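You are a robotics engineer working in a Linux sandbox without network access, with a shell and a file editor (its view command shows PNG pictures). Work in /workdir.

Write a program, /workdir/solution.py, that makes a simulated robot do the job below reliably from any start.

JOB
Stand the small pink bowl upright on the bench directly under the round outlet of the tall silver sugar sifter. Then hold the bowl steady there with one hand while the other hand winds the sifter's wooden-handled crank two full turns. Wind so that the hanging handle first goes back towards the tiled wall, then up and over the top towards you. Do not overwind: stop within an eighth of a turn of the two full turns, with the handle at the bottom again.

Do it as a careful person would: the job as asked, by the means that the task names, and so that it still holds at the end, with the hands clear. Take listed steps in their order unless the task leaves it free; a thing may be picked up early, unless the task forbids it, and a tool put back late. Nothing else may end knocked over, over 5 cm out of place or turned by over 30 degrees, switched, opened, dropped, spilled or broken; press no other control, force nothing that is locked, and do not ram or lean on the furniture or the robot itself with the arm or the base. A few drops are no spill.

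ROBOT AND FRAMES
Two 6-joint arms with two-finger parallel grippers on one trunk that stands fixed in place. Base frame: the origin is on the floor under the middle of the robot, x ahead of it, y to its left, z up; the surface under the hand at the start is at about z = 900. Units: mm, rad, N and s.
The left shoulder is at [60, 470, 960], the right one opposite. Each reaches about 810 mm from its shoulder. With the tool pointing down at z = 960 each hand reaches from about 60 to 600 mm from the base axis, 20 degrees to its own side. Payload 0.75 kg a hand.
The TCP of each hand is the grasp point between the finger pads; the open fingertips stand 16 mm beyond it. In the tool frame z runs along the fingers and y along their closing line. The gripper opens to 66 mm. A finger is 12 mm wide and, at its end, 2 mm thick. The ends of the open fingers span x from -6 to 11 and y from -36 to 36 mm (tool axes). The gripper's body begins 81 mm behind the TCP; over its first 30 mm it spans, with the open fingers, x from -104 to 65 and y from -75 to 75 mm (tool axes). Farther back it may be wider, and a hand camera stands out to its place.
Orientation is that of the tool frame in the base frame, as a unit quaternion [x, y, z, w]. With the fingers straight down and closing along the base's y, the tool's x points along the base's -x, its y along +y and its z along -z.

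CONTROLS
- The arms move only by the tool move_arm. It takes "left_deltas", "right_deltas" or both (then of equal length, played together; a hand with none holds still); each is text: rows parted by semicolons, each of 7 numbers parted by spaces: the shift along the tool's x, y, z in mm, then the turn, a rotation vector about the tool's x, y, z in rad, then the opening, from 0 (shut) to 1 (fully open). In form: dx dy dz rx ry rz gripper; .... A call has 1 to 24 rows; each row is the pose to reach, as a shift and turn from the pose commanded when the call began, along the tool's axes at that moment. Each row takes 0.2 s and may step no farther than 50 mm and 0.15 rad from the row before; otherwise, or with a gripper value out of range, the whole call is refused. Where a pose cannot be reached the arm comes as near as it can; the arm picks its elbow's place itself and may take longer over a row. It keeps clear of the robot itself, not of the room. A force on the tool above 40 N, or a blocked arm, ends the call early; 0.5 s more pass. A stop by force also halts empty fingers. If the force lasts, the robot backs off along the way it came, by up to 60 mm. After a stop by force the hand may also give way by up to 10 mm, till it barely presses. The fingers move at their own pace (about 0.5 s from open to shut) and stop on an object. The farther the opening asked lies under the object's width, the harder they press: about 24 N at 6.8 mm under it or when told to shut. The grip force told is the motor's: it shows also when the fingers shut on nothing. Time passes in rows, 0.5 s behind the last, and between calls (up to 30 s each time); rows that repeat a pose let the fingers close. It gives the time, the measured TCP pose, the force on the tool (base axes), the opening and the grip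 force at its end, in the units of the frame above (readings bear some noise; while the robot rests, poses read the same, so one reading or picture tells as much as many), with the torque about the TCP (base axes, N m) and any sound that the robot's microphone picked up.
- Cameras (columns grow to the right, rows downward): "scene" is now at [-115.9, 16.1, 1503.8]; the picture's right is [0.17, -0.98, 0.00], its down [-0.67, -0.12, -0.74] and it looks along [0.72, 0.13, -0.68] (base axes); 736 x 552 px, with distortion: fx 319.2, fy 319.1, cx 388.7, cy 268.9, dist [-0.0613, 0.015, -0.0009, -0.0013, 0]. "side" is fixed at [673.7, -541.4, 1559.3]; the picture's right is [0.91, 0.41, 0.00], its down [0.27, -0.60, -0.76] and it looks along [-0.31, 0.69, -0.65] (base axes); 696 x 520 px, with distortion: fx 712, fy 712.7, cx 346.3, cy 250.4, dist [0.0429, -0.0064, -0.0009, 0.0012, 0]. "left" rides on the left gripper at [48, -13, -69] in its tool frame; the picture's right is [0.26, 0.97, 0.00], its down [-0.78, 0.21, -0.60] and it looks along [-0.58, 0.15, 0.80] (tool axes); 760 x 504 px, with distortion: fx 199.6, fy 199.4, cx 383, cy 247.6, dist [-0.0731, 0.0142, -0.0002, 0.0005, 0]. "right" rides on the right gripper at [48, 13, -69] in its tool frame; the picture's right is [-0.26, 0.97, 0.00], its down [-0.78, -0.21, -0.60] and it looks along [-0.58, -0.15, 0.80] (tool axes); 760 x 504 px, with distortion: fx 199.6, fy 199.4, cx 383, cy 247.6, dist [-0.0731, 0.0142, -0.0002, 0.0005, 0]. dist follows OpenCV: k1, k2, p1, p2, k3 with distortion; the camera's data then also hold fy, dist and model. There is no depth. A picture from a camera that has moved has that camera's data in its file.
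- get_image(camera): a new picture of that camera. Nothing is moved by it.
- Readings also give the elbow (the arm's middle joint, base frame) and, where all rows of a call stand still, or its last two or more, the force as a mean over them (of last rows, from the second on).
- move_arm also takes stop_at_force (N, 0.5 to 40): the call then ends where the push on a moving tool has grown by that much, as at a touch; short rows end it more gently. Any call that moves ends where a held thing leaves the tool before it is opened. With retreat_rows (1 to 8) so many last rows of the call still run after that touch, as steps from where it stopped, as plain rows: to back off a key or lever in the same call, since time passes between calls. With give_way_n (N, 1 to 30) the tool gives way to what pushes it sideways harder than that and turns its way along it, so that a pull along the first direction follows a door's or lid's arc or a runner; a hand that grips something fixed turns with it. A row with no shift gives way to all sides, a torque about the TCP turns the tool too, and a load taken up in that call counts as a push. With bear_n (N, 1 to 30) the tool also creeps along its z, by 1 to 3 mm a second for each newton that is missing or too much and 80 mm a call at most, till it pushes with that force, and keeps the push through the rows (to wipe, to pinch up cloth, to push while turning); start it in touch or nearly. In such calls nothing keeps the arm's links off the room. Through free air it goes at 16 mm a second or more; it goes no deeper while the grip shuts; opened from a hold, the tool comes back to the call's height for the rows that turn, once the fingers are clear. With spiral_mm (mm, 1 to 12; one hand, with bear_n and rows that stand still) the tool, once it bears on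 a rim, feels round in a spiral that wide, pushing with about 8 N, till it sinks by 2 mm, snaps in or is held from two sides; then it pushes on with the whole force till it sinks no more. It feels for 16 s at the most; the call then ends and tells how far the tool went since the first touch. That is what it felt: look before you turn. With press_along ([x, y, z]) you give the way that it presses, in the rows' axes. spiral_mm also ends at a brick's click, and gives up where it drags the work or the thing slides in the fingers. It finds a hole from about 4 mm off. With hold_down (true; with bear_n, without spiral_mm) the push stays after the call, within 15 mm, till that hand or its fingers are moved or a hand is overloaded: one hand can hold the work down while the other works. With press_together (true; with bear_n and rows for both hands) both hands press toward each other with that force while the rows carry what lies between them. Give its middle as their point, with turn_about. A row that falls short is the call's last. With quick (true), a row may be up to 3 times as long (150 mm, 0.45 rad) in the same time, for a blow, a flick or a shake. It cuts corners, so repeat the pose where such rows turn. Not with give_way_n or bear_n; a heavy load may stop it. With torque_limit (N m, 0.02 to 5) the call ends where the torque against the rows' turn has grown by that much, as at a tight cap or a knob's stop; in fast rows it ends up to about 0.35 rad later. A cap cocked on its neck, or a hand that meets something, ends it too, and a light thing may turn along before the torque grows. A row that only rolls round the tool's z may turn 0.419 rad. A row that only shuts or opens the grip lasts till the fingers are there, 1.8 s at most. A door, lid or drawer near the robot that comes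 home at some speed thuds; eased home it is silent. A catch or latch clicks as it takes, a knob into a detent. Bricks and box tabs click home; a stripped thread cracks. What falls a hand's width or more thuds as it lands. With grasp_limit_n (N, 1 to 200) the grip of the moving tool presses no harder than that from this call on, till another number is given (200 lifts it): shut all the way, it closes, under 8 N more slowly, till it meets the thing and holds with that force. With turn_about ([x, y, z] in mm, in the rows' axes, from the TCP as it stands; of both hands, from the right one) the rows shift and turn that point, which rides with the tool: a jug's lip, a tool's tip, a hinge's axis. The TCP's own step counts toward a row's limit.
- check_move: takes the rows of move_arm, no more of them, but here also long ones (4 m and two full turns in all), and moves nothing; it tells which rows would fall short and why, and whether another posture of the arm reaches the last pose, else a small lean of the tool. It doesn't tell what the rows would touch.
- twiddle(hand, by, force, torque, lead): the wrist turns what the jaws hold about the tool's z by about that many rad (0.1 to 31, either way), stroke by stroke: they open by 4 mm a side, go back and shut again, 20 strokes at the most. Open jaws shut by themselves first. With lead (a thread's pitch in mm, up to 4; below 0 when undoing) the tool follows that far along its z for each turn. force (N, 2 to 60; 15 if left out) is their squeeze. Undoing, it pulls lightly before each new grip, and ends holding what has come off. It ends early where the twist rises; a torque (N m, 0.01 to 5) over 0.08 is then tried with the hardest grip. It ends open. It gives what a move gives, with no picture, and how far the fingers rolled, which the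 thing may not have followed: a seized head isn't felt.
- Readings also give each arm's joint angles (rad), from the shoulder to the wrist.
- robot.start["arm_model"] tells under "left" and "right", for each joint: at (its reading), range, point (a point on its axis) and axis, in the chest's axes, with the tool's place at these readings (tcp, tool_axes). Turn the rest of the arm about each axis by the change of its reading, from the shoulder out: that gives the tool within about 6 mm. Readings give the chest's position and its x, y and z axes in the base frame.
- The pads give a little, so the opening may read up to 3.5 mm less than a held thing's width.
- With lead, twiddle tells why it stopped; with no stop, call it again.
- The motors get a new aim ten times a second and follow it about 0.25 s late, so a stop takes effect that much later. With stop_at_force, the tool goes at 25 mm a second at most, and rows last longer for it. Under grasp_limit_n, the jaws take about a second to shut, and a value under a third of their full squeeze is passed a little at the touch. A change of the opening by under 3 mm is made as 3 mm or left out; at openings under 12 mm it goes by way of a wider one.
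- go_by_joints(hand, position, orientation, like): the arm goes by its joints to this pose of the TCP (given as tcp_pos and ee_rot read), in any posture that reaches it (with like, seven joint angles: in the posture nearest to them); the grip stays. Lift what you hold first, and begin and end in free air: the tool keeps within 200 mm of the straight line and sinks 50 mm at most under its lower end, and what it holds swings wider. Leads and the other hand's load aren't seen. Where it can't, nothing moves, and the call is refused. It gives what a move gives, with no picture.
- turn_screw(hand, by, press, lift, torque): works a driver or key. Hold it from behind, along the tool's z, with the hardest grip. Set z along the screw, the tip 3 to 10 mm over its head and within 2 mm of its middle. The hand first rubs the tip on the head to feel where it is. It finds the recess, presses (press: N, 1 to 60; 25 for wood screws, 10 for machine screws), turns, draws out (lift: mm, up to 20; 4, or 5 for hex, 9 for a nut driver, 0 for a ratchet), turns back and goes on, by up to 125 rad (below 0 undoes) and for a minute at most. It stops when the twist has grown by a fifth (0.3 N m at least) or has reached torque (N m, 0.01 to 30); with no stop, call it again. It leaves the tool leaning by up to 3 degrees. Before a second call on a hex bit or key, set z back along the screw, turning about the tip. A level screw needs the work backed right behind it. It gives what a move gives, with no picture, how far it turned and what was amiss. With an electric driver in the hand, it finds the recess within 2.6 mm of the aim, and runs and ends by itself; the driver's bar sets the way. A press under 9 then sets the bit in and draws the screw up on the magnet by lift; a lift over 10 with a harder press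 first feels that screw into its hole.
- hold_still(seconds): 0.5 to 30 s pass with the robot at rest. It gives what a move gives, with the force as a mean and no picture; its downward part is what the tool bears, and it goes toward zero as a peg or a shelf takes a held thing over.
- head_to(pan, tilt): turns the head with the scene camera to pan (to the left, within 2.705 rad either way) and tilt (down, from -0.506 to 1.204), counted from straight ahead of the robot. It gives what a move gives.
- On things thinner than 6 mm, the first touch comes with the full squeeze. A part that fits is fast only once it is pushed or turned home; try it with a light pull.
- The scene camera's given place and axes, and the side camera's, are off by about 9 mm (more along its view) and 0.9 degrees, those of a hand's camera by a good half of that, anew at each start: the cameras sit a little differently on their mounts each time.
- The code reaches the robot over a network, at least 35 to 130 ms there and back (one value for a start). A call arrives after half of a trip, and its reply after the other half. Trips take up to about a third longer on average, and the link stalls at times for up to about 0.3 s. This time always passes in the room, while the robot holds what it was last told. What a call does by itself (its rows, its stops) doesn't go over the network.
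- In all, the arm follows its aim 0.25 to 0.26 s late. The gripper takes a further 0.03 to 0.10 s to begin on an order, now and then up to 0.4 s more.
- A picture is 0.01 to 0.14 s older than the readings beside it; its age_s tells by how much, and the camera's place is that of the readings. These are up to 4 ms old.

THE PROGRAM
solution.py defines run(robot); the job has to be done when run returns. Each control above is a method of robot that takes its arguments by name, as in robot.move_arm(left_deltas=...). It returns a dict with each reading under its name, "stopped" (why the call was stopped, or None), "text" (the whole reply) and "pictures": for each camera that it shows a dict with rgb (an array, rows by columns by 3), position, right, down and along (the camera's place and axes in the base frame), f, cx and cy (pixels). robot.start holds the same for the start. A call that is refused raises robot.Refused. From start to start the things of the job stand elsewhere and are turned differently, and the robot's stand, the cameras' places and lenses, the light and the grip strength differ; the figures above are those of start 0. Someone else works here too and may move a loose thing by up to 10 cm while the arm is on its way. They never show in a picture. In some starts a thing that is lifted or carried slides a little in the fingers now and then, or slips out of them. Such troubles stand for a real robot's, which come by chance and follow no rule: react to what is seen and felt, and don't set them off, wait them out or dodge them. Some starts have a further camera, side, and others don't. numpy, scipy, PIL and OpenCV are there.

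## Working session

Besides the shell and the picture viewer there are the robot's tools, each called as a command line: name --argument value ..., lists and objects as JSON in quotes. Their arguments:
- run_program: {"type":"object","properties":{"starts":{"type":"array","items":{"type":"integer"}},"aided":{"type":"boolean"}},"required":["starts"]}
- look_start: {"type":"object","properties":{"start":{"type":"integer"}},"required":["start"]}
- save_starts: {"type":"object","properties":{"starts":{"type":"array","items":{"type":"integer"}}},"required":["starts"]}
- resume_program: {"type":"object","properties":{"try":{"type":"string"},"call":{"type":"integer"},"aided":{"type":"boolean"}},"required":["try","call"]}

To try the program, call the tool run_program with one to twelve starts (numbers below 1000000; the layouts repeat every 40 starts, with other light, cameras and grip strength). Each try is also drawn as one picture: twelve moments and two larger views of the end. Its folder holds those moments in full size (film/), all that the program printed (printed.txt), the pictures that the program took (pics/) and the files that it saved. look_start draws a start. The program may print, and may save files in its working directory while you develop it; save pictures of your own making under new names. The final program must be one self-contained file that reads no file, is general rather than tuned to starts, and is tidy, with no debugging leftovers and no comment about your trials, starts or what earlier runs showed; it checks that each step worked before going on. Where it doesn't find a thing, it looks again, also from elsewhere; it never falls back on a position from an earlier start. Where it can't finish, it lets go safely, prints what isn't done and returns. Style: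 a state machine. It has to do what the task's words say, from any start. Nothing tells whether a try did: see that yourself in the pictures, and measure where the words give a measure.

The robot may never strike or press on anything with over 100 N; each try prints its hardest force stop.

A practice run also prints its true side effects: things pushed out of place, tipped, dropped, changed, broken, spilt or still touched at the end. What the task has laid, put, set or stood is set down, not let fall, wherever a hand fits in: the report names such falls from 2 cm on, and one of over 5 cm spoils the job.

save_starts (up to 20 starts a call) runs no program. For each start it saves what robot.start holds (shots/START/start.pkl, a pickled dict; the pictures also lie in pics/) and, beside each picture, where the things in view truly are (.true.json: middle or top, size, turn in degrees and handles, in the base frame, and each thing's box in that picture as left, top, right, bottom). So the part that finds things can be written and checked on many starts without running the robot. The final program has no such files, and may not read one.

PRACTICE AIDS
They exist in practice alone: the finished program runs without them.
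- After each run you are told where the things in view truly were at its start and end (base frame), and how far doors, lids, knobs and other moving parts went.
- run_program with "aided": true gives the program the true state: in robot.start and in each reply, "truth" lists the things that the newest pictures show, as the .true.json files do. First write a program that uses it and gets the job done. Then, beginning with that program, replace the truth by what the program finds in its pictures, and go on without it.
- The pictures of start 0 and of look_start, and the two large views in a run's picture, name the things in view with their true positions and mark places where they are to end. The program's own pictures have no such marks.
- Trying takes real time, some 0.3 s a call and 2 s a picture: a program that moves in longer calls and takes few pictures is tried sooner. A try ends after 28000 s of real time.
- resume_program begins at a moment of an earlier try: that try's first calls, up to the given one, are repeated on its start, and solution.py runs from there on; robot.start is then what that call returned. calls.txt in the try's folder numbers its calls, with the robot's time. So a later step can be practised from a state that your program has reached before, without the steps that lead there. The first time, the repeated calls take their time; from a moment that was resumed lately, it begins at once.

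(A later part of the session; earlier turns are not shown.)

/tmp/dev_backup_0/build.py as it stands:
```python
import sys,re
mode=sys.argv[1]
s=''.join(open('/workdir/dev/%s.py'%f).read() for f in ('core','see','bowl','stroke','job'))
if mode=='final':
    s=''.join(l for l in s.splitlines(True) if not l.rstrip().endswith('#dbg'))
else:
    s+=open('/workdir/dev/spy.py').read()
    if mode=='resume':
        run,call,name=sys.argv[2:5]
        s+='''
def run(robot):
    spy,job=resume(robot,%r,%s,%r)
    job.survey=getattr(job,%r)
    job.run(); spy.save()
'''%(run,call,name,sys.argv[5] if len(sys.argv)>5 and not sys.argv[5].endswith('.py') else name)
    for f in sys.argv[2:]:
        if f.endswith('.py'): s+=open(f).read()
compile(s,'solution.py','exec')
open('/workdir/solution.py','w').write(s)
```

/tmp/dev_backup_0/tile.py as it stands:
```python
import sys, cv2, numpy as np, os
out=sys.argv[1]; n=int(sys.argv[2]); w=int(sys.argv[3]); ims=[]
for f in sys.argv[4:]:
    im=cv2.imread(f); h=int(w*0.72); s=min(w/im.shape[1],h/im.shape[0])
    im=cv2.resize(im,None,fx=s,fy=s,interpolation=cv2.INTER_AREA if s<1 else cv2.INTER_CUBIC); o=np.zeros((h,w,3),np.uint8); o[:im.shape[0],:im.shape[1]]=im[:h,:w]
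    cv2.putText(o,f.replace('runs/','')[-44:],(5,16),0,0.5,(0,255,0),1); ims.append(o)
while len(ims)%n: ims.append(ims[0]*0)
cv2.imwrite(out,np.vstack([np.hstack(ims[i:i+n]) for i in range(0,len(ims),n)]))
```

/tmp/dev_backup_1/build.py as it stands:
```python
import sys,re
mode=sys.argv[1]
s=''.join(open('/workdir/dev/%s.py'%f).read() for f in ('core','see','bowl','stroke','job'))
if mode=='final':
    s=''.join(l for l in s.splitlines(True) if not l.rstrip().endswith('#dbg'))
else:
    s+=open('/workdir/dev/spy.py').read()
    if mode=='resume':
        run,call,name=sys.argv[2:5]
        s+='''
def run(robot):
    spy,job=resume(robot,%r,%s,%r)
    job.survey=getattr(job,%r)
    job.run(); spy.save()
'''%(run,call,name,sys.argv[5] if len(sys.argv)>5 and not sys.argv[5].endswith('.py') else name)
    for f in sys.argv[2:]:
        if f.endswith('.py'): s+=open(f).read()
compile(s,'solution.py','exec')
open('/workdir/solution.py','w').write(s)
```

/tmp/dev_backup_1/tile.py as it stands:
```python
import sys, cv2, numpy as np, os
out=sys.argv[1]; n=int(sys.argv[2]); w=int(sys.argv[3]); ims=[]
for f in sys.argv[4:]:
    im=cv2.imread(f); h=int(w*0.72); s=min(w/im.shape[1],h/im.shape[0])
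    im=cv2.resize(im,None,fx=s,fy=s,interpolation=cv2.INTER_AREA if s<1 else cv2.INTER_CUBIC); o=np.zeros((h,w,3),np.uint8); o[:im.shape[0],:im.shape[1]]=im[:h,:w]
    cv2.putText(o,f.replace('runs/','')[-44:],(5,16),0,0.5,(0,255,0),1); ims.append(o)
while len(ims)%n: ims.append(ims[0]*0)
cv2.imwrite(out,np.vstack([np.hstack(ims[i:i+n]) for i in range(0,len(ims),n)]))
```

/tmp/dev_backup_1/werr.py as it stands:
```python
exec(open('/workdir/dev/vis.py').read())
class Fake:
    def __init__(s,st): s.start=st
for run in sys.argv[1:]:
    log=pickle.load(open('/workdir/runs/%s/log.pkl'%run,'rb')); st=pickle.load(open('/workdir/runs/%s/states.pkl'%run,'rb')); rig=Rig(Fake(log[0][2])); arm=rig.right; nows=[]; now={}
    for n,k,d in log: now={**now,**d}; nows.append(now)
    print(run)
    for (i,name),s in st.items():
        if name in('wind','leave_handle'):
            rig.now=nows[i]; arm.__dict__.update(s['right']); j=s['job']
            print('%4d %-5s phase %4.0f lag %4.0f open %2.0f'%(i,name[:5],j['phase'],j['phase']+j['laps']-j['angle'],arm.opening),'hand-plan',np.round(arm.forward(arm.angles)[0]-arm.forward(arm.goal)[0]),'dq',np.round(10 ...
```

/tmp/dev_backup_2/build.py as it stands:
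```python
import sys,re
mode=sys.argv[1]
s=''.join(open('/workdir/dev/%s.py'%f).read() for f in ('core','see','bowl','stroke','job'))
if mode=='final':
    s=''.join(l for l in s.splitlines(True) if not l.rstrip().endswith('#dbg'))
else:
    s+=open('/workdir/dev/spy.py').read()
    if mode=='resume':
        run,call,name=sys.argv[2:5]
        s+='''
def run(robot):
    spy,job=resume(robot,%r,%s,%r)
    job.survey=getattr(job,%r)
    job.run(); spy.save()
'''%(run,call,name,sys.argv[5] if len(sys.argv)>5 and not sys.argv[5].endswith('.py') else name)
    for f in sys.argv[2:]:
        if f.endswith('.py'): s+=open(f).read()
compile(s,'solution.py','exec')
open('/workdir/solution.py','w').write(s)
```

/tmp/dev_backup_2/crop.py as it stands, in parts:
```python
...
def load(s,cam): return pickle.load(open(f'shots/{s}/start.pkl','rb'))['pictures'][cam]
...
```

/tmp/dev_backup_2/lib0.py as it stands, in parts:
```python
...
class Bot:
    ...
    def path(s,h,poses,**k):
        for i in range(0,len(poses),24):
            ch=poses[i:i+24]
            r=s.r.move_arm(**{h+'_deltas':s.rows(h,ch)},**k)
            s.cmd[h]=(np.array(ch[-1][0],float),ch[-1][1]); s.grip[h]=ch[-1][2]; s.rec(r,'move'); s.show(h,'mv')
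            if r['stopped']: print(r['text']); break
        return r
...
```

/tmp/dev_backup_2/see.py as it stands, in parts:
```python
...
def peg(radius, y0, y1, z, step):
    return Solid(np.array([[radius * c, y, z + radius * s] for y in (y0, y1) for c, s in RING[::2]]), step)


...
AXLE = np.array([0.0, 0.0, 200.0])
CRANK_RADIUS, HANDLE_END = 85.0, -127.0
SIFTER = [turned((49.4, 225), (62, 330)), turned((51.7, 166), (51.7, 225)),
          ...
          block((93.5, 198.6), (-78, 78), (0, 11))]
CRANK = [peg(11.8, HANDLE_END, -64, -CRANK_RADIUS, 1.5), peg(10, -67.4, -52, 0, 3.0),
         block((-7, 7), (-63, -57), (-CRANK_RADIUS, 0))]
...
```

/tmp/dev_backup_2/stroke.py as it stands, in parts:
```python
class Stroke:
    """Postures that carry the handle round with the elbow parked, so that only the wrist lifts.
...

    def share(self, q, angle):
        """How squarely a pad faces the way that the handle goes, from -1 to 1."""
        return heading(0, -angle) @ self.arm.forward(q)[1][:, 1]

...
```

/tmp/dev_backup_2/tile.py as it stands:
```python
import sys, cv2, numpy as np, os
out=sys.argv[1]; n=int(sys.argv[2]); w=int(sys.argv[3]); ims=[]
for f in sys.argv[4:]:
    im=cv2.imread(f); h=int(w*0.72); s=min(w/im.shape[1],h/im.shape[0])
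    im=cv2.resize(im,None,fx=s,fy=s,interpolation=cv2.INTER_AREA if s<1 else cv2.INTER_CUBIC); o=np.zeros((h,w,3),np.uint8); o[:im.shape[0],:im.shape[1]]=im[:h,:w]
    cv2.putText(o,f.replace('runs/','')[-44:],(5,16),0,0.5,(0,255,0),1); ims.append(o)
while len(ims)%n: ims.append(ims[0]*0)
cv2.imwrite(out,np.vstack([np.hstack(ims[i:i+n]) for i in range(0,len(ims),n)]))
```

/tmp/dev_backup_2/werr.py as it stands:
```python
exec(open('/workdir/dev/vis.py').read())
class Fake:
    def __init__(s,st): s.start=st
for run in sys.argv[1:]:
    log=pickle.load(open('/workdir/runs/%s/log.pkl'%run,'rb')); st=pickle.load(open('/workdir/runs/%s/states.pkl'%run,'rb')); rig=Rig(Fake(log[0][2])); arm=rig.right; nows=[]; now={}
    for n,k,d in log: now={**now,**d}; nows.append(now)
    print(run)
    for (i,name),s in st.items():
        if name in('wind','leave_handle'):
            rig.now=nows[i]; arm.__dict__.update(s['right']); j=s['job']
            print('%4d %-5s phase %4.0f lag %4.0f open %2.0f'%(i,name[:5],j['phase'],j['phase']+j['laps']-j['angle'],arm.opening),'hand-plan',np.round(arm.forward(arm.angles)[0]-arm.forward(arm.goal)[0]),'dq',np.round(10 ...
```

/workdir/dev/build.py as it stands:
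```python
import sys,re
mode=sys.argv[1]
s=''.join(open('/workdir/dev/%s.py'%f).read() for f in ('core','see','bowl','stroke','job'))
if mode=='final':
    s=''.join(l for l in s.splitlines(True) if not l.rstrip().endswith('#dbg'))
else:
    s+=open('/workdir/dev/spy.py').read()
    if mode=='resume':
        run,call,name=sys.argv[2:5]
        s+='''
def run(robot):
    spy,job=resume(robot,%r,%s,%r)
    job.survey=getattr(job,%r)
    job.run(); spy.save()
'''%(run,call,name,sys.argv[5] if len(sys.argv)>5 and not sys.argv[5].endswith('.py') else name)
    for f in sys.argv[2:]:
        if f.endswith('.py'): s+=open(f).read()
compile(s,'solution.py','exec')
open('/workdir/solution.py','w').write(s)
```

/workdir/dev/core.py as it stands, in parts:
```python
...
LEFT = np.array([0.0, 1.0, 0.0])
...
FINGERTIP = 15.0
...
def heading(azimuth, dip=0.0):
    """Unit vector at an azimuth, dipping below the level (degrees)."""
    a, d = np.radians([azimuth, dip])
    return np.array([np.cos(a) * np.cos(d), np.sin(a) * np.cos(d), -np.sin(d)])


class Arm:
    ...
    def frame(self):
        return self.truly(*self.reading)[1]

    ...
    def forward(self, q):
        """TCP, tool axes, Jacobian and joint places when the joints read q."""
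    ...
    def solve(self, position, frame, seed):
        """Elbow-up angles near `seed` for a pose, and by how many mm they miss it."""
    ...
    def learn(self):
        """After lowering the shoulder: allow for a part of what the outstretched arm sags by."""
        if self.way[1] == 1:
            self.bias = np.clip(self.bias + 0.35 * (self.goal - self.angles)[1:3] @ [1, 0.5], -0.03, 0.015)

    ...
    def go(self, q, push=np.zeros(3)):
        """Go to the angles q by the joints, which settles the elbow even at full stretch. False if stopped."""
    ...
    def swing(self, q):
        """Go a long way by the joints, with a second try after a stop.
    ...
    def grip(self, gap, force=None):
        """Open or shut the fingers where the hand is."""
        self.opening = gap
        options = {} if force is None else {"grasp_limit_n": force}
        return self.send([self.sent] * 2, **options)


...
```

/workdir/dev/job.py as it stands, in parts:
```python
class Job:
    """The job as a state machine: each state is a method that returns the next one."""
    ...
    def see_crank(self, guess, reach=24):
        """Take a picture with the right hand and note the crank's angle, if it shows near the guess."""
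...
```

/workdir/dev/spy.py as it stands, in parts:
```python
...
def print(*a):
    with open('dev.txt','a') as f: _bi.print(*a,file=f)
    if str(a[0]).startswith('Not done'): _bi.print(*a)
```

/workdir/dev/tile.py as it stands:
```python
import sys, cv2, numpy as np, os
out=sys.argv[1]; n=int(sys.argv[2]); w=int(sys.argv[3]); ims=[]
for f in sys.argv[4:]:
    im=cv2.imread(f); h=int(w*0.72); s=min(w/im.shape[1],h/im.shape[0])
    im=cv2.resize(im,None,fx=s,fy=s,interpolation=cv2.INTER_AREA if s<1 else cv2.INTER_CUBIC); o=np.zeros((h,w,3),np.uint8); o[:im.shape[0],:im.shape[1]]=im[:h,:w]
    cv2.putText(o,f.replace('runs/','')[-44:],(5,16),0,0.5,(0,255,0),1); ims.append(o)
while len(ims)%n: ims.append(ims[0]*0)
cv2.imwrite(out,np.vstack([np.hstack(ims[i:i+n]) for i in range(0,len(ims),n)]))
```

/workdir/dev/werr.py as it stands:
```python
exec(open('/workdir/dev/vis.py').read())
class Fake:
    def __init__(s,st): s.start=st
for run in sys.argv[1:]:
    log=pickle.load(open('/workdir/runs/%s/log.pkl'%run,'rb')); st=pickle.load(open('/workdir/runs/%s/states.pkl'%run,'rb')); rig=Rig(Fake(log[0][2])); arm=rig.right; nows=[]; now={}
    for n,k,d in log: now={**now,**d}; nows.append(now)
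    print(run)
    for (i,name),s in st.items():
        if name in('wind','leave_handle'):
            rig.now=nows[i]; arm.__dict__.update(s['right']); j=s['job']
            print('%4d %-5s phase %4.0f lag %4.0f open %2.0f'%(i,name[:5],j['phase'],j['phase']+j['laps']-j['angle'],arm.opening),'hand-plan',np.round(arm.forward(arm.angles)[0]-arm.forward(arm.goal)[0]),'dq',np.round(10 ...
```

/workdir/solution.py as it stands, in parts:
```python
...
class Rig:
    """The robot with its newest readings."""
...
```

```bash
cd /workdir; for s in 3 23; do grep -v " l z " runs/025_start$s/dev.txt | cut -c1-170; echo; done; python dev/werr.py 025_start3 025_start23
```

```text
== survey  call 0 t=0
scene sifter [691.6  63.4 905.9] 0.4134804904460907
== find_bowl  call 17 t=20
  20 bowl [606.  49. 929.] tilt 3 clear 0.51 pink 0.69 | tilt 0 err [ 1. -9.  1.] | gap 65.9
  22 bowl [612.  46. 929.] tilt 2 clear 0.54 pink 0.73 | tilt 0 err [  7. -12.   1.] | gap 65.9
== take_bowl  call 22 t=26
dip 36 homing True
  24 bowl [605.  53. 931.] tilt 2 clear 0.59 pink 0.86 | tilt 0 err [-0. -5.  3.] | gap 30.1
  26 bowl [601.  54. 932.] tilt 2 clear 0.63 pink 0.80 | tilt 0 err [-4. -4.  4.] | gap 30.1
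  28 bowl [600.  53. 932.] tilt 2 clear 0.60 pink 0.72 | tilt 0 err [-5. -5.  4.] | gap 30.1
== carry_bowl  call 29 t=37
  33 bowl [607.  47. 943.] tilt 3 clear 0.36 pink 0.75 | tilt 2 err [ -4. -10.   3.] | gap 3.4
  37 bowl [688.  66. 938.] tilt 1 clear 0.37 pink 0.77 | tilt 3 err [-3. -9.  3.] | gap 3.4
   STOP call 38 stopped in row 1 (left hand): the force on the tool passed its limit at 40 N (the readings are from after the stop); the commanded pose is now the mea
== back_off  call 38 t=48
  42 bowl [685.  70. 934.] tilt 4 clear 0.68 pink 0.72 | tilt 0 err [-4. -5.  6.] | gap 30.4
== take_bowl  call 42 t=52
dip 36 homing True
  44 bowl [685.  71. 932.] tilt 2 clear 0.70 pink 0.86 | tilt 0 err [-4. -4.  4.] | gap 30.4
  46 bowl [684.  71. 933.] tilt 1 clear 0.66 pink 0.81 | tilt 0 err [-5. -4.  5.] | gap 30.4
  49 bowl [684.  71. 933.] tilt 1 clear 0.60 pink 0.70 | tilt 0 err [-5. -4.  5.] | gap 30.4
== carry_bowl  call 50 t=63
  55 bowl [691.  68. 940.] tilt 1 clear 0.38 pink 0.77 | tilt 4 err [-5. -7.  3.] | gap 3.4
  58 bowl [684.  65. 940.] tilt 1 clear 0.39 pink 0.75 | tilt 4 err [-4. -8.  4.] | gap 3.4
== check_bowl  call 59 t=72
  61 bowl [684.  69. 933.] tilt 1 clear 0.66 pink 0.71 | tilt 0 err [-5. -3.  5.] | gap 30.2
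miss [ 0.8 -2.  -0. ]
== hold_bowl  call 61 t=73
  63 bowl [687.  63. 930.] tilt 3 clear 0.38 pink 0.73 | tilt 1 err [-1. -9.  2.] | gap 3.8
miss [-2.5  3.5  0. ]
== face_crank  call 63 t=77
== find_crank  call 77 t=92
  78 r z [-2.  0. -1.] [ 0.4 -0.2 -0.2] clear 0.52 n 317 spot [-2. -4.  3.] angle 2 score 0.43 (true 0.0)
overlap -13.290206844956515 far 102.82712448518129
== take_handle  call 78 t=92
  80 r z [ 2. -0.  0.] [ 0.1 -0.4  0.3] clear 0.56 n 390 spot [-4. -5.  2.] angle 2 score 0.47 (true 0.0)
  86 r z [ 2. -1. -0.] [ 0.3  0.5 -0.4] clear 0.52 n 424 spot [-3. -5.  2.] angle 12 score 0.42 (true 10.4)
       phase 26 lag 13 open 0 gap 20.2 | handle y -113 side -2.0 depth 10.1 | f [-5. -2. -2.] q [ 56. 110.  35.  20.  42. 158.]
  90 r z [ 2. -1. -0.] [ 0.1 -0.5 -0.6] clear 0.58 n 503 spot [-3. -4.  2.] angle 27 score 0.50 (true 25.5)
       phase 50 lag 23 open 31 gap 33.1 | handle y -122 side -7.5 depth 9.0 | f [ 2.  3. -5.] q [ 55. 114.  37.   5.  17. 158.]
  93 r z [ 1.  1. -0.] [ 0.1 -0.5 -0.2] clear 0.61 n 526 spot [-3. -2.  1.] angle 38 score 0.52 (true 37.0)
       phase 62 lag 24 open 31 gap 32.6 | handle y -128 side -7.0 depth 3.9 | f [ 25.   6. -11.] q [ 53. 116.  37.   6.   5. 151.]
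   STOP call 95 stopped (right hand): the force on the tool passed its limit at 40 N (the readings are from after the stop); the commanded pose is now the measured on
  96 r z [ 2. -1. -1.] [ 0.  -0.3 -0.7] clear 0.60 n 512 spot [-3. -2.  1.] angle 42 score 0.53 (true 40.4)
       phase 74 lag 32 open 31 gap 44.2 | handle y -129 side -0.7 depth 2.4 | f [ 5.  2. -3.] q [ 52. 118.  37.   6.  -5. 146.]
== leave_handle  call 96 t=114
== find_crank  call 100 t=120
  101 r z [ 3.  0. -1.] [0.1 0.1 0.4] clear 0.56 n 397 spot [-3. -1.  0.] angle 41 score 0.54 (true 40.4)
overlap -15.87018625376993 far 102.68158486978837

== survey  call 0 t=0
scene sifter [684.6  70.3 896.3] 0.44308778643608093
== find_bowl  call 15 t=17
  18 bowl [535.  68. 931.] tilt 5 clear 0.51 pink 0.71 | tilt 0 err [-17.  -2.   3.] | gap 65.9
  20 bowl [561.  73. 928.] tilt 4 clear 0.58 pink 0.78 | tilt 0 err [ 9.  3. -0.] | gap 65.9
== take_bowl  call 20 t=23
dip 36 homing True
  22 bowl [561.  71. 925.] tilt 3 clear 0.62 pink 0.81 | tilt 0 err [ 9.  1. -3.] | gap 30.0
  24 bowl [558.  73. 928.] tilt 2 clear 0.63 pink 0.82 | tilt 0 err [ 6.  3. -0.] | gap 30.0
  29 bowl [556.  73. 928.] tilt 2 clear 0.63 pink 0.70 | tilt 0 err [4. 3. 0.] | gap 30.0
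== carry_bowl  call 31 t=37
  34 bowl [559.  72. 940.] tilt 5 clear 0.48 pink 0.78 | tilt 5 err [2. 2. 3.] | gap 9.6
  37 bowl [643.  73. 939.] tilt 4 clear 0.47 pink 0.78 | tilt 5 err [3. 2. 1.] | gap 9.6
  39 bowl [699.  78. 940.] tilt 4 clear 0.50 pink 0.71 | tilt 5 err [ 4.  5. -1.] | gap 9.6
  41 bowl [697.  73. 939.] tilt 2 clear 0.46 pink 0.75 | tilt 5 err [5. 5. 0.] | gap 9.6
== check_bowl  call 42 t=49
  44 bowl [700.  72. 927.] tilt 2 clear 0.59 pink 0.74 | tilt 0 err [ 6.  5. -1.] | gap 29.6
miss [-5.1  3.   0. ]
== hold_bowl  call 44 t=51
  46 bowl [698.  69. 929.] tilt 4 clear 0.42 pink 0.75 | tilt 1 err [7. 3. 1.] | gap 7.8
miss [-1.8  5.8 -0. ]
  48 bowl [696.  77. 927.] tilt 3 clear 0.45 pink 0.77 | tilt 1 err [ 7.  6. -1.] | gap 7.8
miss [-0.9 -1.8  0. ]
== face_crank  call 48 t=56
== find_crank  call 62 t=71
  63 r z [ 2.  1. -1.] [ 0.5 -0.1  0.1] clear 0.51 n 358 spot [ 4.  3. -2.] angle -1 score 0.44 (true 0.0)
overlap -23.090599874443 far 102.210192859045
== take_handle  call 63 t=71
  65 r z [-1. -2.  3.] [0.3 0.1 0.2] clear 0.58 n 372 spot [ 4.  3. -3.] angle -1 score 0.48 (true 0.0)
  71 r z [-2. -1.  4.] [-0.1 -0.2  0. ] clear 0.48 n 511 spot [ 4.  2. -3.] angle 15 score 0.44 (true 14.9)
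       phase 24 lag 9 open 0 gap 21.1 | handle y -106 side -2.6 depth 1.9 | f [-24.  -9.  -2.] q [ 57. 112.  35.  10.  33. 163.]
== reseat  call 71 t=81
  77 r z [-2.  0.  2.] [-0.3 -0.2  0.1] clear 0.56 n 590 spot [ 4.  1. -3.] angle 35 score 0.46 (true 34.8)
       phase 43 lag 8 open 0 gap 23.7 | handle y -101 side -1.5 depth -14.4 | f [-10.   0.  -2.] q [ 57. 115.  36.   6.  12. 156.]
  81 r z [-2. -0.  1.] [-0.1 -0.   0.2] clear 0.61 n 528 spot [ 3.  0. -2.] angle 50 score 0.50 (true 49.7)
       phase 74 lag 24 open 31 gap 32.9 | handle y -134 side -6.2 depth -9.5 | f [-21. -11. -11.] q [ 53. 121.  37.   3. -21. 141.]
== leave_handle  call 81 t=94
== find_crank  call 85 t=99
  86 r z [ 1. -0. -2.] [-0.1  0.1  0.4] clear 0.60 n 389 spot [ 3. -0. -2.] angle 51 score 0.54 (true 50.2)
overlap -20.994284090822475 far 102.30135024496126

025_start3
  82 wind  phase    2 lag    0 open 50 hand-plan [-1.  1. -2.] dq [  0.   9. -12.   3.  11.   6.] way [1.  1.  0.5]
  86 wind  phase   26 lag   13 open  0 hand-plan [-4.  7. -8.] dq [  8.  10.  -2.  18.   9. -13.] way [1.  1.  0.5]
  90 wind  phase   50 lag   23 open 31 hand-plan [ -5.   9. -13.] dq [13.  8. 14. -8.  2.  7.] way [-1.   1.   0.5]
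  93 wind  phase   62 lag   24 open 31 hand-plan [ -2.   7. -17.] dq [  8.  15.  11.  11.  -3. -16.] way [-1.   0.3  0.3]
  96 leave phase   74 lag   32 open 31 hand-plan [0. 0. 0.] dq [0. 0. 0. 0. 0. 0.] way [0. 0. 0.]
025_start23
  67 wind  phase   -1 lag    0 open 50 hand-plan [-0. -0. -1.] dq [ 0. -4. 12.  1. -5.  2.] way [1.  1.  0.5]
  71 wind  phase   24 lag    9 open  0 hand-plan [-6.  9.  1.] dq [13. -1. -2.  5.  3. -1.] way [1.  1.  0.5]
  73 wind  phase   12 lag   -3 open 36 hand-plan [ 1. -1.  8.] dq [ -1. -16.  18.  10. -23. -13.] way [ 1.  -1.  -0.5]
  77 wind  phase   43 lag    8 open  0 hand-plan [-10.  16.  -2.] dq [ 23.  -1.   4.  30.   7. -23.] way [-1.   1.   0.5]
  81 wind  phase   74 lag   24 open 31 hand-plan [  1.   3. -21.] dq [  3.  18.  12.  13.   6. -16.] way [-1.   0.3  0.3]
  81 leave phase   74 lag   24 open 31 hand-plan [  1.   3. -21.] dq [  3.  18.  12.  13.   6. -16.] way [-1.   0.3  0.3]
```

```bash
cd /workdir; cat > /tmp/x2.py <<'E'

def hub_posture(st, tilt, back=0.0, depth=4.0, y=-63.0):
    arm=st.arm; q=np.array([0.6,0.95,0.55,-arm.offsets[3],-np.radians(tilt),1.57]); free=[0,1,2,4,5]
    target=st.spot+AXLE+y*LEFT; way=heading(0,90-st.far-tilt)
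    def err(q):
        tcp,axes=arm.forward(q)[:2]
        return np.r_[tcp+axes@[5,0,FINGERTIP-depth+back]-target,200*axes[1,1],200*axes[:,1]@way]
    for _ in range(30):
        e=err(q); J=np.array([(err(q+1e-4*np.eye(6)[j])-e)/1e-4 for j in free]).T
        q[free]-=np.linalg.solve(J.T@J+400*np.eye(5),J.T@e)
        q[2]=max(q[2],arm.straight+0.12); q[1]=min(q[1],arm.limits[1,1]-0.03)
    return q,err(q)
def hub_where(job):
    arm=job.right; p=job.right_eye.seen+AXLE-63*LEFT
    loc=arm.frame.T@(p-arm.position); n=arm.frame[:,1]
    return 'hub in tool %s tilt %.0f gap %.1f f %s dq %s'%(loc, np.degrees(np.arctan2(-n[0]*np.sign(n[2]),abs(n[2])))+90-job.stroke.far,arm.gap,np.round(job.rig.now['right_force']),np.round(1000*(arm.angles-arm.goal)))
def hub(self):
    arm=self.right
    for t in (-22,-10,0,10,22): print(t,*hub_posture(self.stroke,t))
    arm.grip(40)
    q,e=hub_posture(self.stroke,-20,45); arm.swing(q); self.see_crank(self.angle,12); print(hub_where(self))
    for back in (15,0):
        q,e=hub_posture(self.stroke,-20,back); arm.go(q); arm.learn(); self.see_crank(self.angle,12); print(hub_where(self),e)
    return None
hub.__name__='hub'; Job.hub=hub
E
python dev/build.py resume 025_start23 85 find_crank hub /tmp/x2.py
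```

```text
(no output)
```

resume_program --try "025_start23" --call 85 --aided true

```text
start 23: the program ran to its end; ended at 113 s after 13 calls; force stops 1, the hardest at 42 N; side effects: pink bowl is still touched; picture: runs/026_start23/film.png
truly, at the start (base frame, mm): small bowl middle [552.0, 70.0, 928.0], turned 147.0 degrees; sugar sifter stand top [690.0, 70.0, 900.0], turned 180.0 degrees; sugar sifter crank middle [690.0, -15.0, 1033.0], turned to 0.0 degrees (shut 0.0, open 360.0); plum pastry middle [469.0, 260.0, 915.0]; egg wash bowl middle [490.0, -150.0, 920.0], turned 180.0 degrees; chilled pie in its tin middle [612.0, -150.0, 915.0], turned 180.0 degrees
truly, at the end (base frame, mm): small bowl middle [689.0, 73.0, 928.0], turned 156.0 degrees; sugar sifter stand top [690.0, 70.0, 900.0], turned 180.0 degrees; sugar sifter crank middle [741.0, -15.0, 1057.0], turned to 50.2 degrees (shut 0.0, open 360.0); chilled pie in its tin middle [612.0, -150.0, 915.0], turned 180.0 degrees; plum pastry middle [469.0, 260.0, 915.0]; glazing brush middle [785.0, -160.0, 906.0], turned -90.0 degrees; poppy seed mill crank middle [690.0, 395.0, 1033.0], turned to 0.0 degrees (shut 0.0, open 360.0); egg wash bowl middle [490.0, -150.0, 920.0], turned 180.0 degrees; small steel bowl middle [690.0, 480.0, 930.0], turned 180.0 degrees; dough ball middle [810.0, -330.0, 919.0]
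truly, parts that move: sugar sifter crank turns from 0 (shut) to 360 (open) degrees: 0 at the start, -1.6 to 50.2 on the way, 50.2 at the end; poppy seed mill crank turns from 0 (shut) to 360 (open) degrees: 0 at the start, 0 to 0 on the way, 0 at the end; nozzle drawer slides from 0 (shut) to 370 (open) mm: 0 at the start, 0 to 0 on the way, 0 at the end
```

```bash
cd /workdir; cat runs/026_start23/dev.txt | cut -c1-200; ls runs/026_start23 runs/026_start23/pics; python dev/tile.py /tmp/t.png 2 800 runs/026_start23/ov_*.jpg
```

```text
== hub  call 85 t=99
-22 [0.6 1.1 0.3 0.  0.4 1.7] [ -0.   -0.  -23.1   5.    7. ]
-10 [0.6 1.  0.5 0.  0.  1.5] [0. 0. 0. 0. 0.]
0 [ 0.6  1.   0.6  0.  -0.2  1.4] [ 0.  0.  0. -0. -0.]
10 [ 0.6  1.1  0.5  0.  -0.4  1.3] [-0. -0.  0.  0.  0.]
22 [ 0.6  1.2  0.3  0.  -0.5  1.2] [-9.5 -7.  45.6 -4.2 -7.1]
   STOP call 89 stopped (right hand): the force on the tool passed its limit at 42 N (the readings are from after the stop); the commanded pose is now the measured on
  94 r z [-1.  1. -1.] [-0.3  0.1  0.3] clear 0.36 n 774 spot [ 3. -0. -2.] angle 50 score 0.31 (true 50.2)
hub in tool [  4.6 -10.9  57.3] tilt -19 gap 41.1 f [10.  4.  5.] dq [ -0. -10.  -1.  77.  -7. -76.]
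  96 r z [-1. -0.  1.] [-0.4  1.   0. ] clear 0.38 n 707 spot [ 3. -0. -2.] angle 51 score 0.34 (true 50.2)
hub in tool [ 5.4 -4.2 24.3] tilt -20 gap 41.1 f [-29. -19.  -6.] dq [ -1. -13.  14.  38. -10. -35.] [ 0.  0. -0. -0.  0.]
  98 r z [ 1. -1.  1.] [-0.5  1.   0.2] clear 0.40 n 642 spot [ 3. -0. -2.] angle 51 score 0.36 (true 50.2)
hub in tool [3.3 0.2 8.2] tilt -20 gap 41.1 f [-21. -14.  -3.] dq [  1. -14.  23.  16. -14. -15.] [ 0.1  0.1 -3.   0.7  0.9]
runs/026_start23:
calls.txt
dev.txt
film
film.png
log.pkl
ov_094.jpg
ov_096.jpg
ov_098.jpg
pics
printed.txt
solution.py
states.pkl

runs/026_start23/pics:
113_right.json
113_right.png
116_right.json
116_right.png
118_right.json
118_right.png
```

View /tmp/t.png

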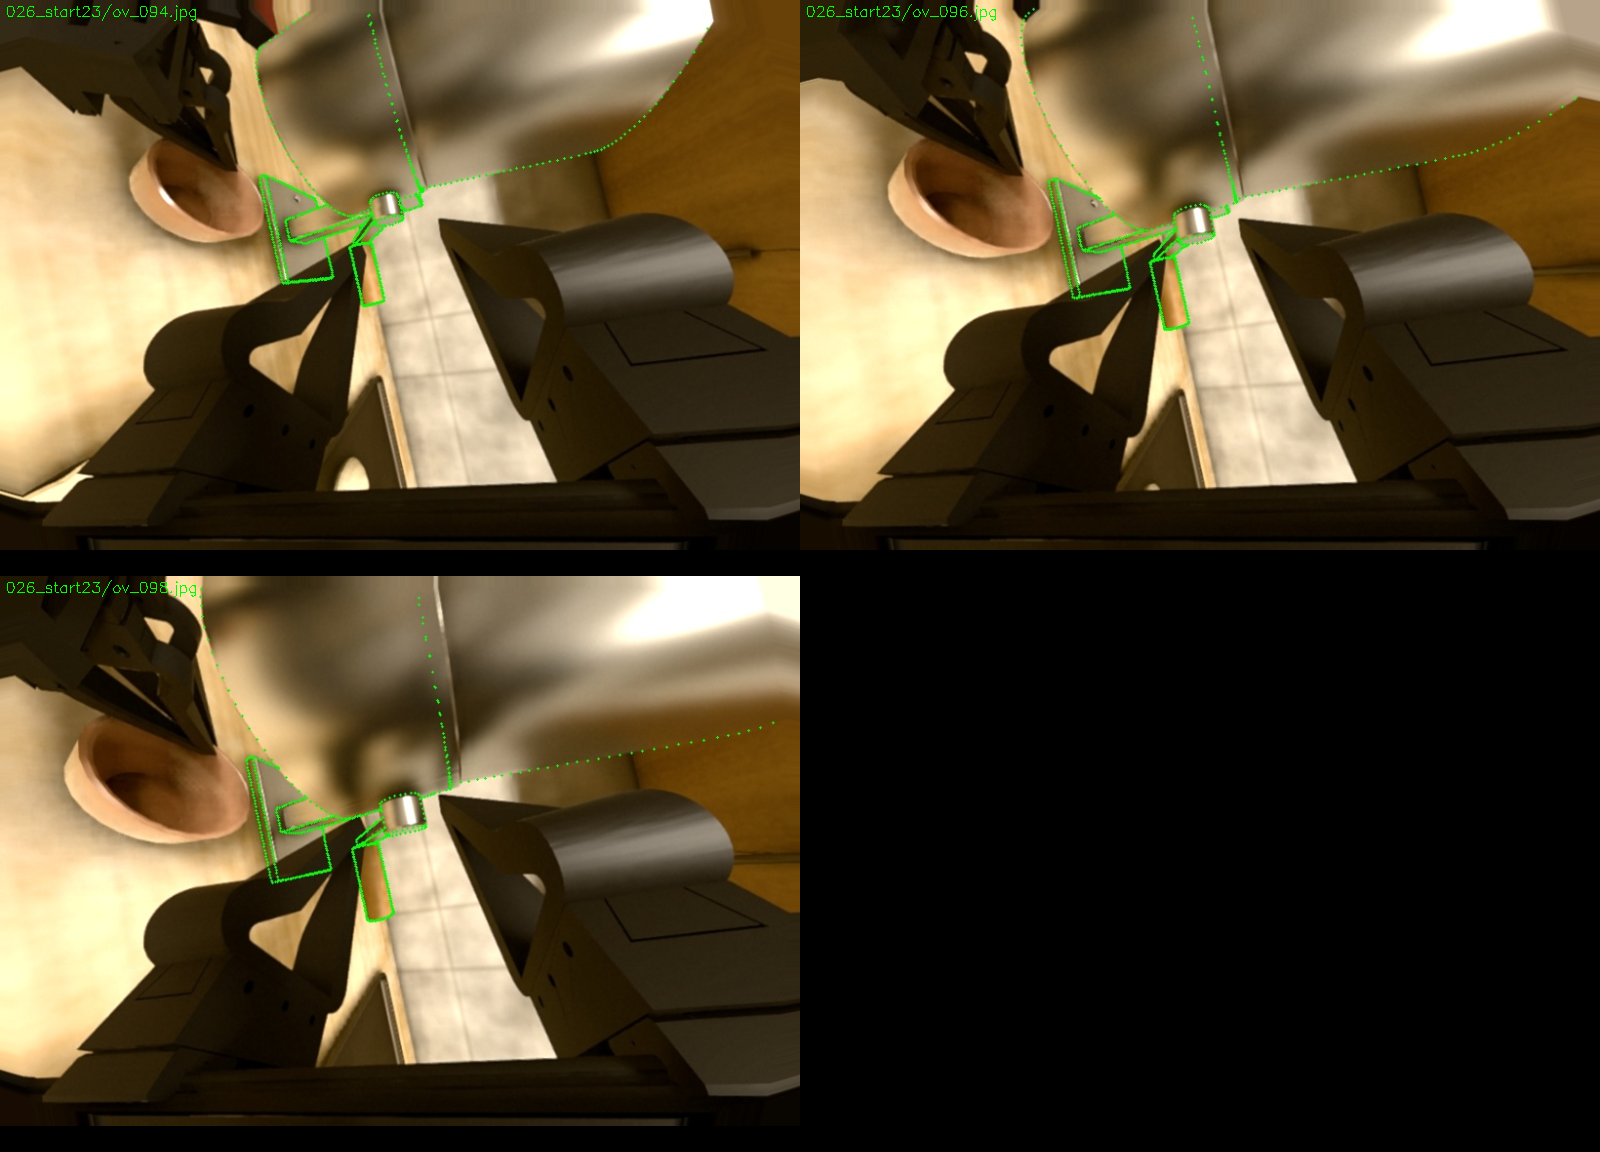

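```bash
cd /workdir; python - <<'E'
s=open('/tmp/x2.py').read()
s=s[:s.index('def hub(self)')]
s=s.replace("""        q[free]-=np.linalg.solve(J.T@J+400*np.eye(5),J.T@e)
        q[2]=max(q[2],arm.straight+0.12); q[1]=min(q[1],arm.limits[1,1]-0.03)
""","""        q[free]-=np.linalg.solve(J.T@J+400*np.eye(len(free)),J.T@e)
        if q[2]<arm.straight+0.12: q[2]=arm.straight+0.12; free=[j for j in free if j!=2]
        if q[1]>arm.limits[1,1]-0.03: q[1]=arm.limits[1,1]-0.03; free=[j for j in free if j!=1]
""")
open('/tmp/x2a.py','w').write(s)
open('/tmp/x2.py','w').write(s+'''
def hub(self):
    arm=self.right
    for t in (-22,-15,-10,0,10,15,22): print(t,np.round(hub_posture(self.stroke,t)[0]*100),hub_posture(self.stroke,t)[1])
    arm.grip(0,200); self.see_crank(self.angle,12); print(hub_where(self))
    for t in (-15,-10,-5,0,5,10,15,19):
        q,e=hub_posture(self.stroke,t); arm.go(q); self.see_crank(self.angle+3,12); print(t,hub_where(self),e)
    return None
hub.__name__='hub'; Job.hub=hub
''')
E
python - <<'E'
import pickle
st=pickle.load(open('/workdir/runs/026_start23/states.pkl','rb')); print([k for k in st])
E
```

```text
[(85, 'hub'), (94, 'sifterview'), (96, 'sifterview'), (98, 'sifterview')]
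```

```bash
cd /workdir; cat /tmp/x2a.py > /tmp/x2.py; cat >> /tmp/x2.py <<'E'
def hub(self):
    arm=self.right
    for t in (-22,-15,-10,0,10,15,22): print(t,np.round(hub_posture(self.stroke,t)[0]*100),hub_posture(self.stroke,t)[1])
    arm.grip(40)
    q,e=hub_posture(self.stroke,-20,45); arm.swing(q); self.see_crank(self.angle,12); print(hub_where(self))
    for back in (15,0):
        q,e=hub_posture(self.stroke,-20,back); arm.go(q); arm.learn(); self.see_crank(self.angle,12); print(hub_where(self),e)
    return self.hub2
def hub2(self):
    arm=self.right
    arm.grip(0,200); self.see_crank(self.angle,12); print(hub_where(self), self.rig.now['right_gripper_force'])
    for t in (-15,-10,-5,0,5,10,15,19):
        q,e=hub_posture(self.stroke,t); arm.go(q); self.see_crank(self.angle+3,12); print(t,hub_where(self),e)
    return None
Job.hub=hub; Job.hub2=hub2
E
python dev/build.py resume 025_start23 85 find_crank hub /tmp/x2.py
```

```text
(no output)
```

resume_program --try "025_start23" --call 85 --aided true

```text
start 23: the program ran to its end; ended at 133 s after 30 calls; force stops 4, the hardest at 40 N; side effects: pink bowl is still touched; sifter crank is still touched; picture: runs/027_start23/film.png
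truly, at the start (base frame, mm): small bowl middle [552.0, 70.0, 928.0], turned 147.0 degrees; sugar sifter stand top [690.0, 70.0, 900.0], turned 180.0 degrees; sugar sifter crank middle [690.0, -15.0, 1033.0], turned to 0.0 degrees (shut 0.0, open 360.0); plum pastry middle [469.0, 260.0, 915.0]; egg wash bowl middle [490.0, -150.0, 920.0], turned 180.0 degrees; chilled pie in its tin middle [612.0, -150.0, 915.0], turned 180.0 degrees
truly, at the end (base frame, mm): small bowl middle [689.0, 73.0, 929.0], turned 156.0 degrees; sugar sifter stand top [690.0, 70.0, 900.0], turned 180.0 degrees; sugar sifter crank middle [756.0, -15.0, 1108.0], turned to 96.8 degrees (shut 0.0, open 360.0); chilled pie in its tin middle [612.0, -150.0, 915.0], turned 180.0 degrees; plum pastry middle [469.0, 260.0, 915.0]; glazing brush middle [785.0, -160.0, 906.0], turned -90.0 degrees; poppy seed mill crank middle [690.0, 395.0, 1033.0], turned to 0.0 degrees (shut 0.0, open 360.0); egg wash bowl middle [490.0, -150.0, 920.0], turned 180.0 degrees; small steel bowl middle [690.0, 480.0, 930.0], turned 180.0 degrees; dough ball middle [810.0, -330.0, 919.0]
truly, parts that move: sugar sifter crank turns from 0 (shut) to 360 (open) degrees: 0 at the start, 0 to 96.8 on the way, 96.8 at the end; poppy seed mill crank turns from 0 (shut) to 360 (open) degrees: 0 at the start, 0 to 0 on the way, 0 at the end
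```

```bash
cd /workdir; cat runs/027_start23/dev.txt | cut -c1-200
```

```text
== hub  call 85 t=99
-22 [ 64. 104.  32.   2.  33. 166.] [-1.6 -1.1 -0.5 -0.5 -0.7]
-15 [ 64. 100.  47.   2.  13. 158.] [-0. -0. -0.  0.  0.]
-10 [ 64.  98.  54.   2.   0. 153.] [0. 0. 0. 0. 0.]
0 [ 64. 101.  59.   2. -21. 143.] [ 0.  0.  0. -0. -0.]
10 [ 64. 108.  54.   2. -38. 133.] [-0. -0.  0.  0.  0.]
15 [ 64. 115.  46.   2. -44. 128.] [ 0.  0.  0. -0. -0.]
22 [ 64. 119.  43.   2. -55. 121.] [-4.4 -3.   0.3  1.7  2.5]
  93 r z [-1.  1.  0.] [-0.3  0.3  0.4] clear 0.35 n 772 spot [ 3. -0. -2.] angle 50 score 0.32 (true 50.2)
hub in tool [  4.9 -10.   56.5] tilt -19 gap 41.1 f [9. 3. 5.] dq [   2.  -10.    1.  112.   -5. -115.]
  95 r z [-1. -1.  1.] [-0.4  0.8 -0.2] clear 0.38 n 698 spot [ 3. -0. -2.] angle 51 score 0.35 (true 50.2)
hub in tool [ 4.6 -4.6 24.6] tilt -20 gap 41.1 f [-27. -24.  -6.] dq [  3. -10.  11. -44. -10.  47.] [ 0.  0. -0.  0. -0.]
  97 r z [ 1. -1.  0.] [-0.5  0.7  0.2] clear 0.35 n 687 spot [ 3. -0. -1.] angle 50 score 0.35 (true 50.2)
hub in tool [ 2.4 -3.7 10.6] tilt -20 gap 41.1 f [-21. -16.  -3.] dq [  3. -20.  30.  -2. -15.   4.] [-0.1 -0.1 -0.1 -0.  -0.1]
== hub2  call 97 t=112
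  99 r z [-4. -1.  4.] [-0.1  0.5  0.1] clear 0.31 n 600 spot [ 4. -1. -1.] angle None (true 51.0)
hub in tool [ 2.6 -0.8  9.9] tilt -20 gap 23.3 f [-26. -19.   0.] dq [  3. -10.  12.  -8.   1.  11.] 28.9
  101 r z [ 1.  1. -1.] [-0.   0.4 -0.3] clear 0.31 n 659 spot [ 4. -1. -1.] angle None (true 56.3)
-15 hub in tool [ 2.3 -0.6  9.2] tilt -15 gap 23.3 f [21. 16.  4.] dq [ 4. -2.  1. -8. 10. 12.] [ 0.  0.  0. -0. -0.]
  103 r z [-0.  2. -1.] [ 0.2  0.3 -0.3] clear 0.34 n 661 spot [ 4. -1. -1.] angle 62 score 0.33 (true 61.2)
-10 hub in tool [ 4.3 -1.1 12.7] tilt -11 gap 23.3 f [13. 17.  0.] dq [  5.  -3.   1. -77.  13.  83.] [ 0. -0.  0.  0. -0.]
  105 r z [0. 1. 0.] [ 0.1 -0.2 -0.4] clear 0.34 n 672 spot [ 4. -0. -1.] angle 67 score 0.31 (true 66.5)
-5 hub in tool [ 4.  -0.9 13.3] tilt -6 gap 23.3 f [-4. -4.  5.] dq [  3.  -6.   3.  34.   8. -29.] [ 0.  0. -0. -0.  0.]
  107 r z [-0.  1.  1.] [ 0.  -0.3 -0.4] clear 0.37 n 688 spot [ 3.  1. -1.] angle 72 score 0.34 (true 71.9)
0 hub in tool [ 4.  -0.7 13.1] tilt -0 gap 22.9 f [2. 3. 6.] dq [ 2. -7. 12.  5. -6.  0.] [-0. -0.  0. -0. -0.]
   STOP call 108 stopped (right hand): the force on the tool passed its limit at 40 N (the readings are from after the stop); the commanded pose is now the measured on
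  109 r z [1. 1. 0.] [-0.1  0.  -0.2] clear 0.38 n 691 spot [ 3.  1. -1.] angle 75 score 0.35 (true 74.8)
5 hub in tool [ 3.5 -0.7 12.1] tilt 2 gap 22.9 f [-1. -0. -1.] dq [0. 0. 0. 0. 0. 0.] [ 0.  0.  0. -0.  0.]
   STOP call 110 stopped (right hand): the force on the tool passed its limit at 40 N (the readings are from after the stop); the commanded pose is now the measured on
  111 r z [0. 1. 1.] [-0.2 -0.1 -0.3] clear 0.40 n 667 spot [ 3.  1. -1.] angle 81 score 0.35 (true 81.4)
10 hub in tool [ 3.6 -0.7 11.9] tilt 6 gap 22.6 f [15. 11.  0.] dq [0. 0. 0. 0. 0. 0.] [-0. -0.  0.  0.  0.]
   STOP call 112 stopped (right hand): the force on the tool passed its limit at 40 N (the readings are from after the stop); the commanded pose is now the measured on
  113 r z [0. 1. 0.] [-0.2  0.1 -0.3] clear 0.41 n 655 spot [ 3.  2. -2.] angle 89 score 0.37 (true 88.5)
15 hub in tool [ 3.9 -1.3 10.6] tilt 9 gap 21.8 f [17. 12. -1.] dq [0. 0. 0. 0. 0. 0.] [-0.  0.  0. -0. -0.]
   STOP call 114 stopped (right hand): the force on the tool passed its limit at 40 N (the readings are from after the stop); the commanded pose is now the measured on
  115 r z [-1.  1.  1.] [-0.3  0.  -0.3] clear 0.41 n 642 spot [ 3.  2. -2.] angle 106 score 0.29 (true 96.8)
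19 hub in tool [ 4.8 -0.1 10.7] tilt 13 gap 21.5 f [15. 10. -0.] dq [0. 0. 0. 0. 0. 0.] [-2.  -1.4  0.1  0.7  1. ]
```

```bash
cd /workdir; python - <<'E'
p='dev/stroke.py'; s=open(p).read()
s=s.replace('''    def share(self, q, angle):''','''    def at_hub(self, tilt, aside=0.0):
        """The posture with the fingertips on the hub's end, tilted about the axle by `tilt` degrees.

        The wrist bends sideways and sweeps a cone, so that the elbow can stay parked.
        """
        target = self.spot + AXLE + LEFT * (HUB_END + 2.5 + aside * (self.CLEAR - HUB_END))
        q, free = np.array([0.5, 1.0, self.elbow, 1.3, 0.4 + 0.4 * aside, 0.2]), [0, 1, 3, 4, 5]

        def miss(q):
            tcp, axes = self.arm.forward(q)[:2]
            closing = 200 * axes[:, 1]
            return np.r_[tcp + axes @ [5, 0, FINGERTIP - 3] - target, closing[1],
                         closing @ heading(0, 90 - self.far - tilt)]

        for _ in range(30):
            slopes = np.array([miss(q + 1e-4 * np.eye(6)[j]) - miss(q) for j in free]) / 1e-4
            q[free] -= np.linalg.solve(slopes @ slopes.T + 100 * np.eye(5), slopes @ miss(q))
        return q

    def share(self, q, angle):''')
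open(p,'w').write(s)
p='dev/see.py'; s=open(p).read()
s=s.replace("CRANK_RADIUS, HANDLE_END = 85.0, -127.0","CRANK_RADIUS, HANDLE_END, HUB_END = 85.0, -127.0, -67.4").replace("peg(10, -67.4, -52","peg(10, HUB_END, -52")
open(p,'w').write(s)
E
cat > /tmp/x2.py <<'E'

def hub_where(job):
    arm=job.right; p=job.right_eye.seen+AXLE-65*LEFT
    loc=arm.frame.T@(p-arm.position); n=arm.frame[:,1]
    return 'hub in tool %s tilt %.0f ny %.2f gap %.1f f %s dq %s'%(loc, np.degrees(np.arctan2(-n[0]*np.sign(n[2]),abs(n[2])))+90-job.stroke.far,n[1],arm.gap,np.round(job.rig.now['right_force']),np.round(1000*(arm.angles-arm.goal)))
def hub(self):
    arm=self.right
    for a in (1,0.25,0):
      for t in (-25,-20,-10,0,10,20): print(a,t,np.round(self.stroke.at_hub(t,a)*100))
    arm.grip(46)
    for a in (1,0.5,0.2): arm.swing(self.stroke.at_hub(-20,a))
    self.see_crank(self.angle,12); print(hub_where(self))
    return self.hub2
def hub2(self):
    arm=self.right; al=self.angle-self.laps-self.stroke.far
    if al>37 or self.__dict__.get('n',0)>3: return None
    self.n=self.__dict__.get('n',0)+1
    t0=np.clip(al-28,-20,3)
    arm.go(self.stroke.at_hub(t0,0.1)); arm.go(self.stroke.at_hub(t0)); self.see_crank(self.angle,12); print(hub_where(self))
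    arm.grip(0,200); self.see_crank(self.angle,12); print(hub_where(self), self.rig.now['right_gripper_force'])
    for t in np.linspace(t0,19,5)[1:]:
        arm.go(self.stroke.at_hub(t)); self.see_crank(self.angle+6,14); print('%.0f'%t,hub_where(self))
    arm.grip(46); self.see_crank(self.angle,20); print(hub_where(self))
    return self.hub2
Job.hub=hub; Job.hub2=hub2
E
python dev/build.py resume 025_start3 100 find_crank hub /tmp/x2.py
python - <<'E'
import pickle,sys
sys.path.insert(0,'/workdir')
exec(open('/workdir/solution.py').read().split('import builtins')[0])
log=pickle.load(open('/workdir/runs/025_start3/log.pkl','rb')); st=pickle.load(open('/workdir/runs/025_start3/states.pkl','rb'))[(100,'find_crank')]
class F: start=log[0][2]
rig=Rig(F); arm=rig.right; arm.__dict__.update(st['right']); s=Stroke(arm,st['stroke']['spot'])
for a in (1,0.25,0):
  for t in (-25,-20,-10,0,10,20,25):
    q=s.at_hub(t,a); p,R=arm.forward(q)[:2]; print(a,t,np.round(q*100),p+R@[5,0,12]-s.spot,np.round(R[:,2]*100))
E
```

```text
1 -25 [ 26. 104.  36. 141.  97.  42.] [   0.  -177.5  200. ] [33. 94. -7.]
1 -20 [ 26. 105.  36. 146.  97.  31.] [   0.  -177.5  200. ] [32. 95. -4.]
1 -10 [ 26. 107.  36. 154.  98.   8.] [   0.  -177.5  200. ] [31. 95.  1.]
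1 0 [ 26. 109.  36. 162.  98. -14.] [   0.  -177.5  200. ] [30. 95.  7.]
1 10 [ 26. 110.  36. 169.  99. -36.] [   0.  -177.5  200. ] [29. 95. 12.]
1 20 [ 26. 112.  36. 177. 100. -59.] [   0.  -177.5  200. ] [27. 95. 18.]
1 25 [ 26. 113.  36. 182. 100. -70.] [   0.  -177.5  200. ] [27. 94. 21.]
0.25 -25 [ 46. 102.  36. 109.  59.  68.] [ -0.  -93.1 200. ] [ 54.  83. -12.]
0.25 -20 [ 45. 104.  36. 124.  60.  48.] [ -0.  -93.1 200. ] [52. 85. -7.]
0.25 -10 [ 44. 107.  36. 146.  61.  14.] [  0. -93. 200.] [49. 87.  2.]
0.25 0 [ 43. 110.  36. 164.  62. -18.] [ -0. -93. 200.] [46. 88. 10.]
0.25 10 [ 43. 113.  36. 182.  64. -50.] [ -0.  -93.1 200. ] [45. 87. 19.]
0.25 20 [ 44. 116.  36. 202.  66. -83.] [  0.  -93.1 200. ] [44. 85. 28.]
0.25 25 [  45.  118.   36.  214.   67. -101.] [ -0. -93. 200.] [44. 83. 34.]
0 -25 [ 60. 101.  36.  34.  38. 139.] [ -0.1 -64.9 200. ] [ 74.  65. -16.]
0 -20 [ 55. 103.  36.  90.  39.  79.] [ -0.  -64.9 200. ] [65. 75. -8.]
0 -10 [ 52. 107.  36. 137.  41.  21.] [ -0.  -64.9 200. ] [59. 81.  3.]
0 0 [ 51. 111.  36. 169.  43. -24.] [ -0.  -64.9 200. ] [56. 82. 13.]
0 10 [ 51. 114.  36. 199.  46. -66.] [  0.  -64.9 200. ] [54. 81. 23.]
0 20 [  53.  119.   36.  236.   50. -115.] [  0.  -64.9 200. ] [55. 75. 35.]
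0 25 [  57.  123.   36.  278.   53. -161.] [ -0.  -64.9 200. ] [60. 65. 47.]
```

resume_program --try "025_start3" --call 100 --aided true

```text
start 3: the program ran to its end; ended at 209 s after 66 calls; force stops 5, the hardest at 72 N; side effects: pink bowl is still touched; sifter crank is still touched; picture: runs/028_start3/film.png
truly, at the start (base frame, mm): small bowl middle [605.0, 58.0, 928.0], turned 4.0 degrees; sugar sifter stand top [690.0, 70.0, 900.0], turned -180.0 degrees; sugar sifter crank middle [690.0, -15.0, 1033.0], turned to 0.0 degrees (shut 0.0, open 360.0); egg wash bowl middle [490.0, -150.0, 920.0], turned 180.0 degrees; plum pastry middle [469.0, 260.0, 915.0]; chilled pie in its tin middle [612.0, -150.0, 915.0], turned 180.0 degrees
truly, at the end (base frame, mm): small bowl middle [689.0, 74.0, 928.0], turned 6.0 degrees; sugar sifter stand top [690.0, 70.0, 900.0], turned -180.0 degrees; sugar sifter crank middle [687.0, -15.0, 1033.0], turned to -2.8 degrees (shut 0.0, open 360.0); chilled pie in its tin middle [612.0, -150.0, 915.0], turned 180.0 degrees; plum pastry middle [469.0, 260.0, 915.0]; glazing brush middle [785.0, -160.0, 906.0], turned -90.0 degrees; poppy seed mill crank middle [690.0, 395.0, 1033.0], turned to 0.0 degrees (shut 0.0, open 360.0); egg wash bowl middle [490.0, -150.0, 920.0], turned 180.0 degrees; small steel bowl middle [690.0, 480.0, 930.0], turned 180.0 degrees; dough ball middle [810.0, -330.0, 919.0]
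truly, parts that move: sugar sifter crank turns from 0 (shut) to 360 (open) degrees: 0 at the start, -10.8 to 40.4 on the way, -2.8 at the end; poppy seed mill crank turns from 0 (shut) to 360 (open) degrees: 0 at the start, 0 to 0 on the way, 0 at the end; nozzle drawer slides from 0 (shut) to 370 (open) mm: 0 at the start, 0 to 0 on the way, 0 at the end
```

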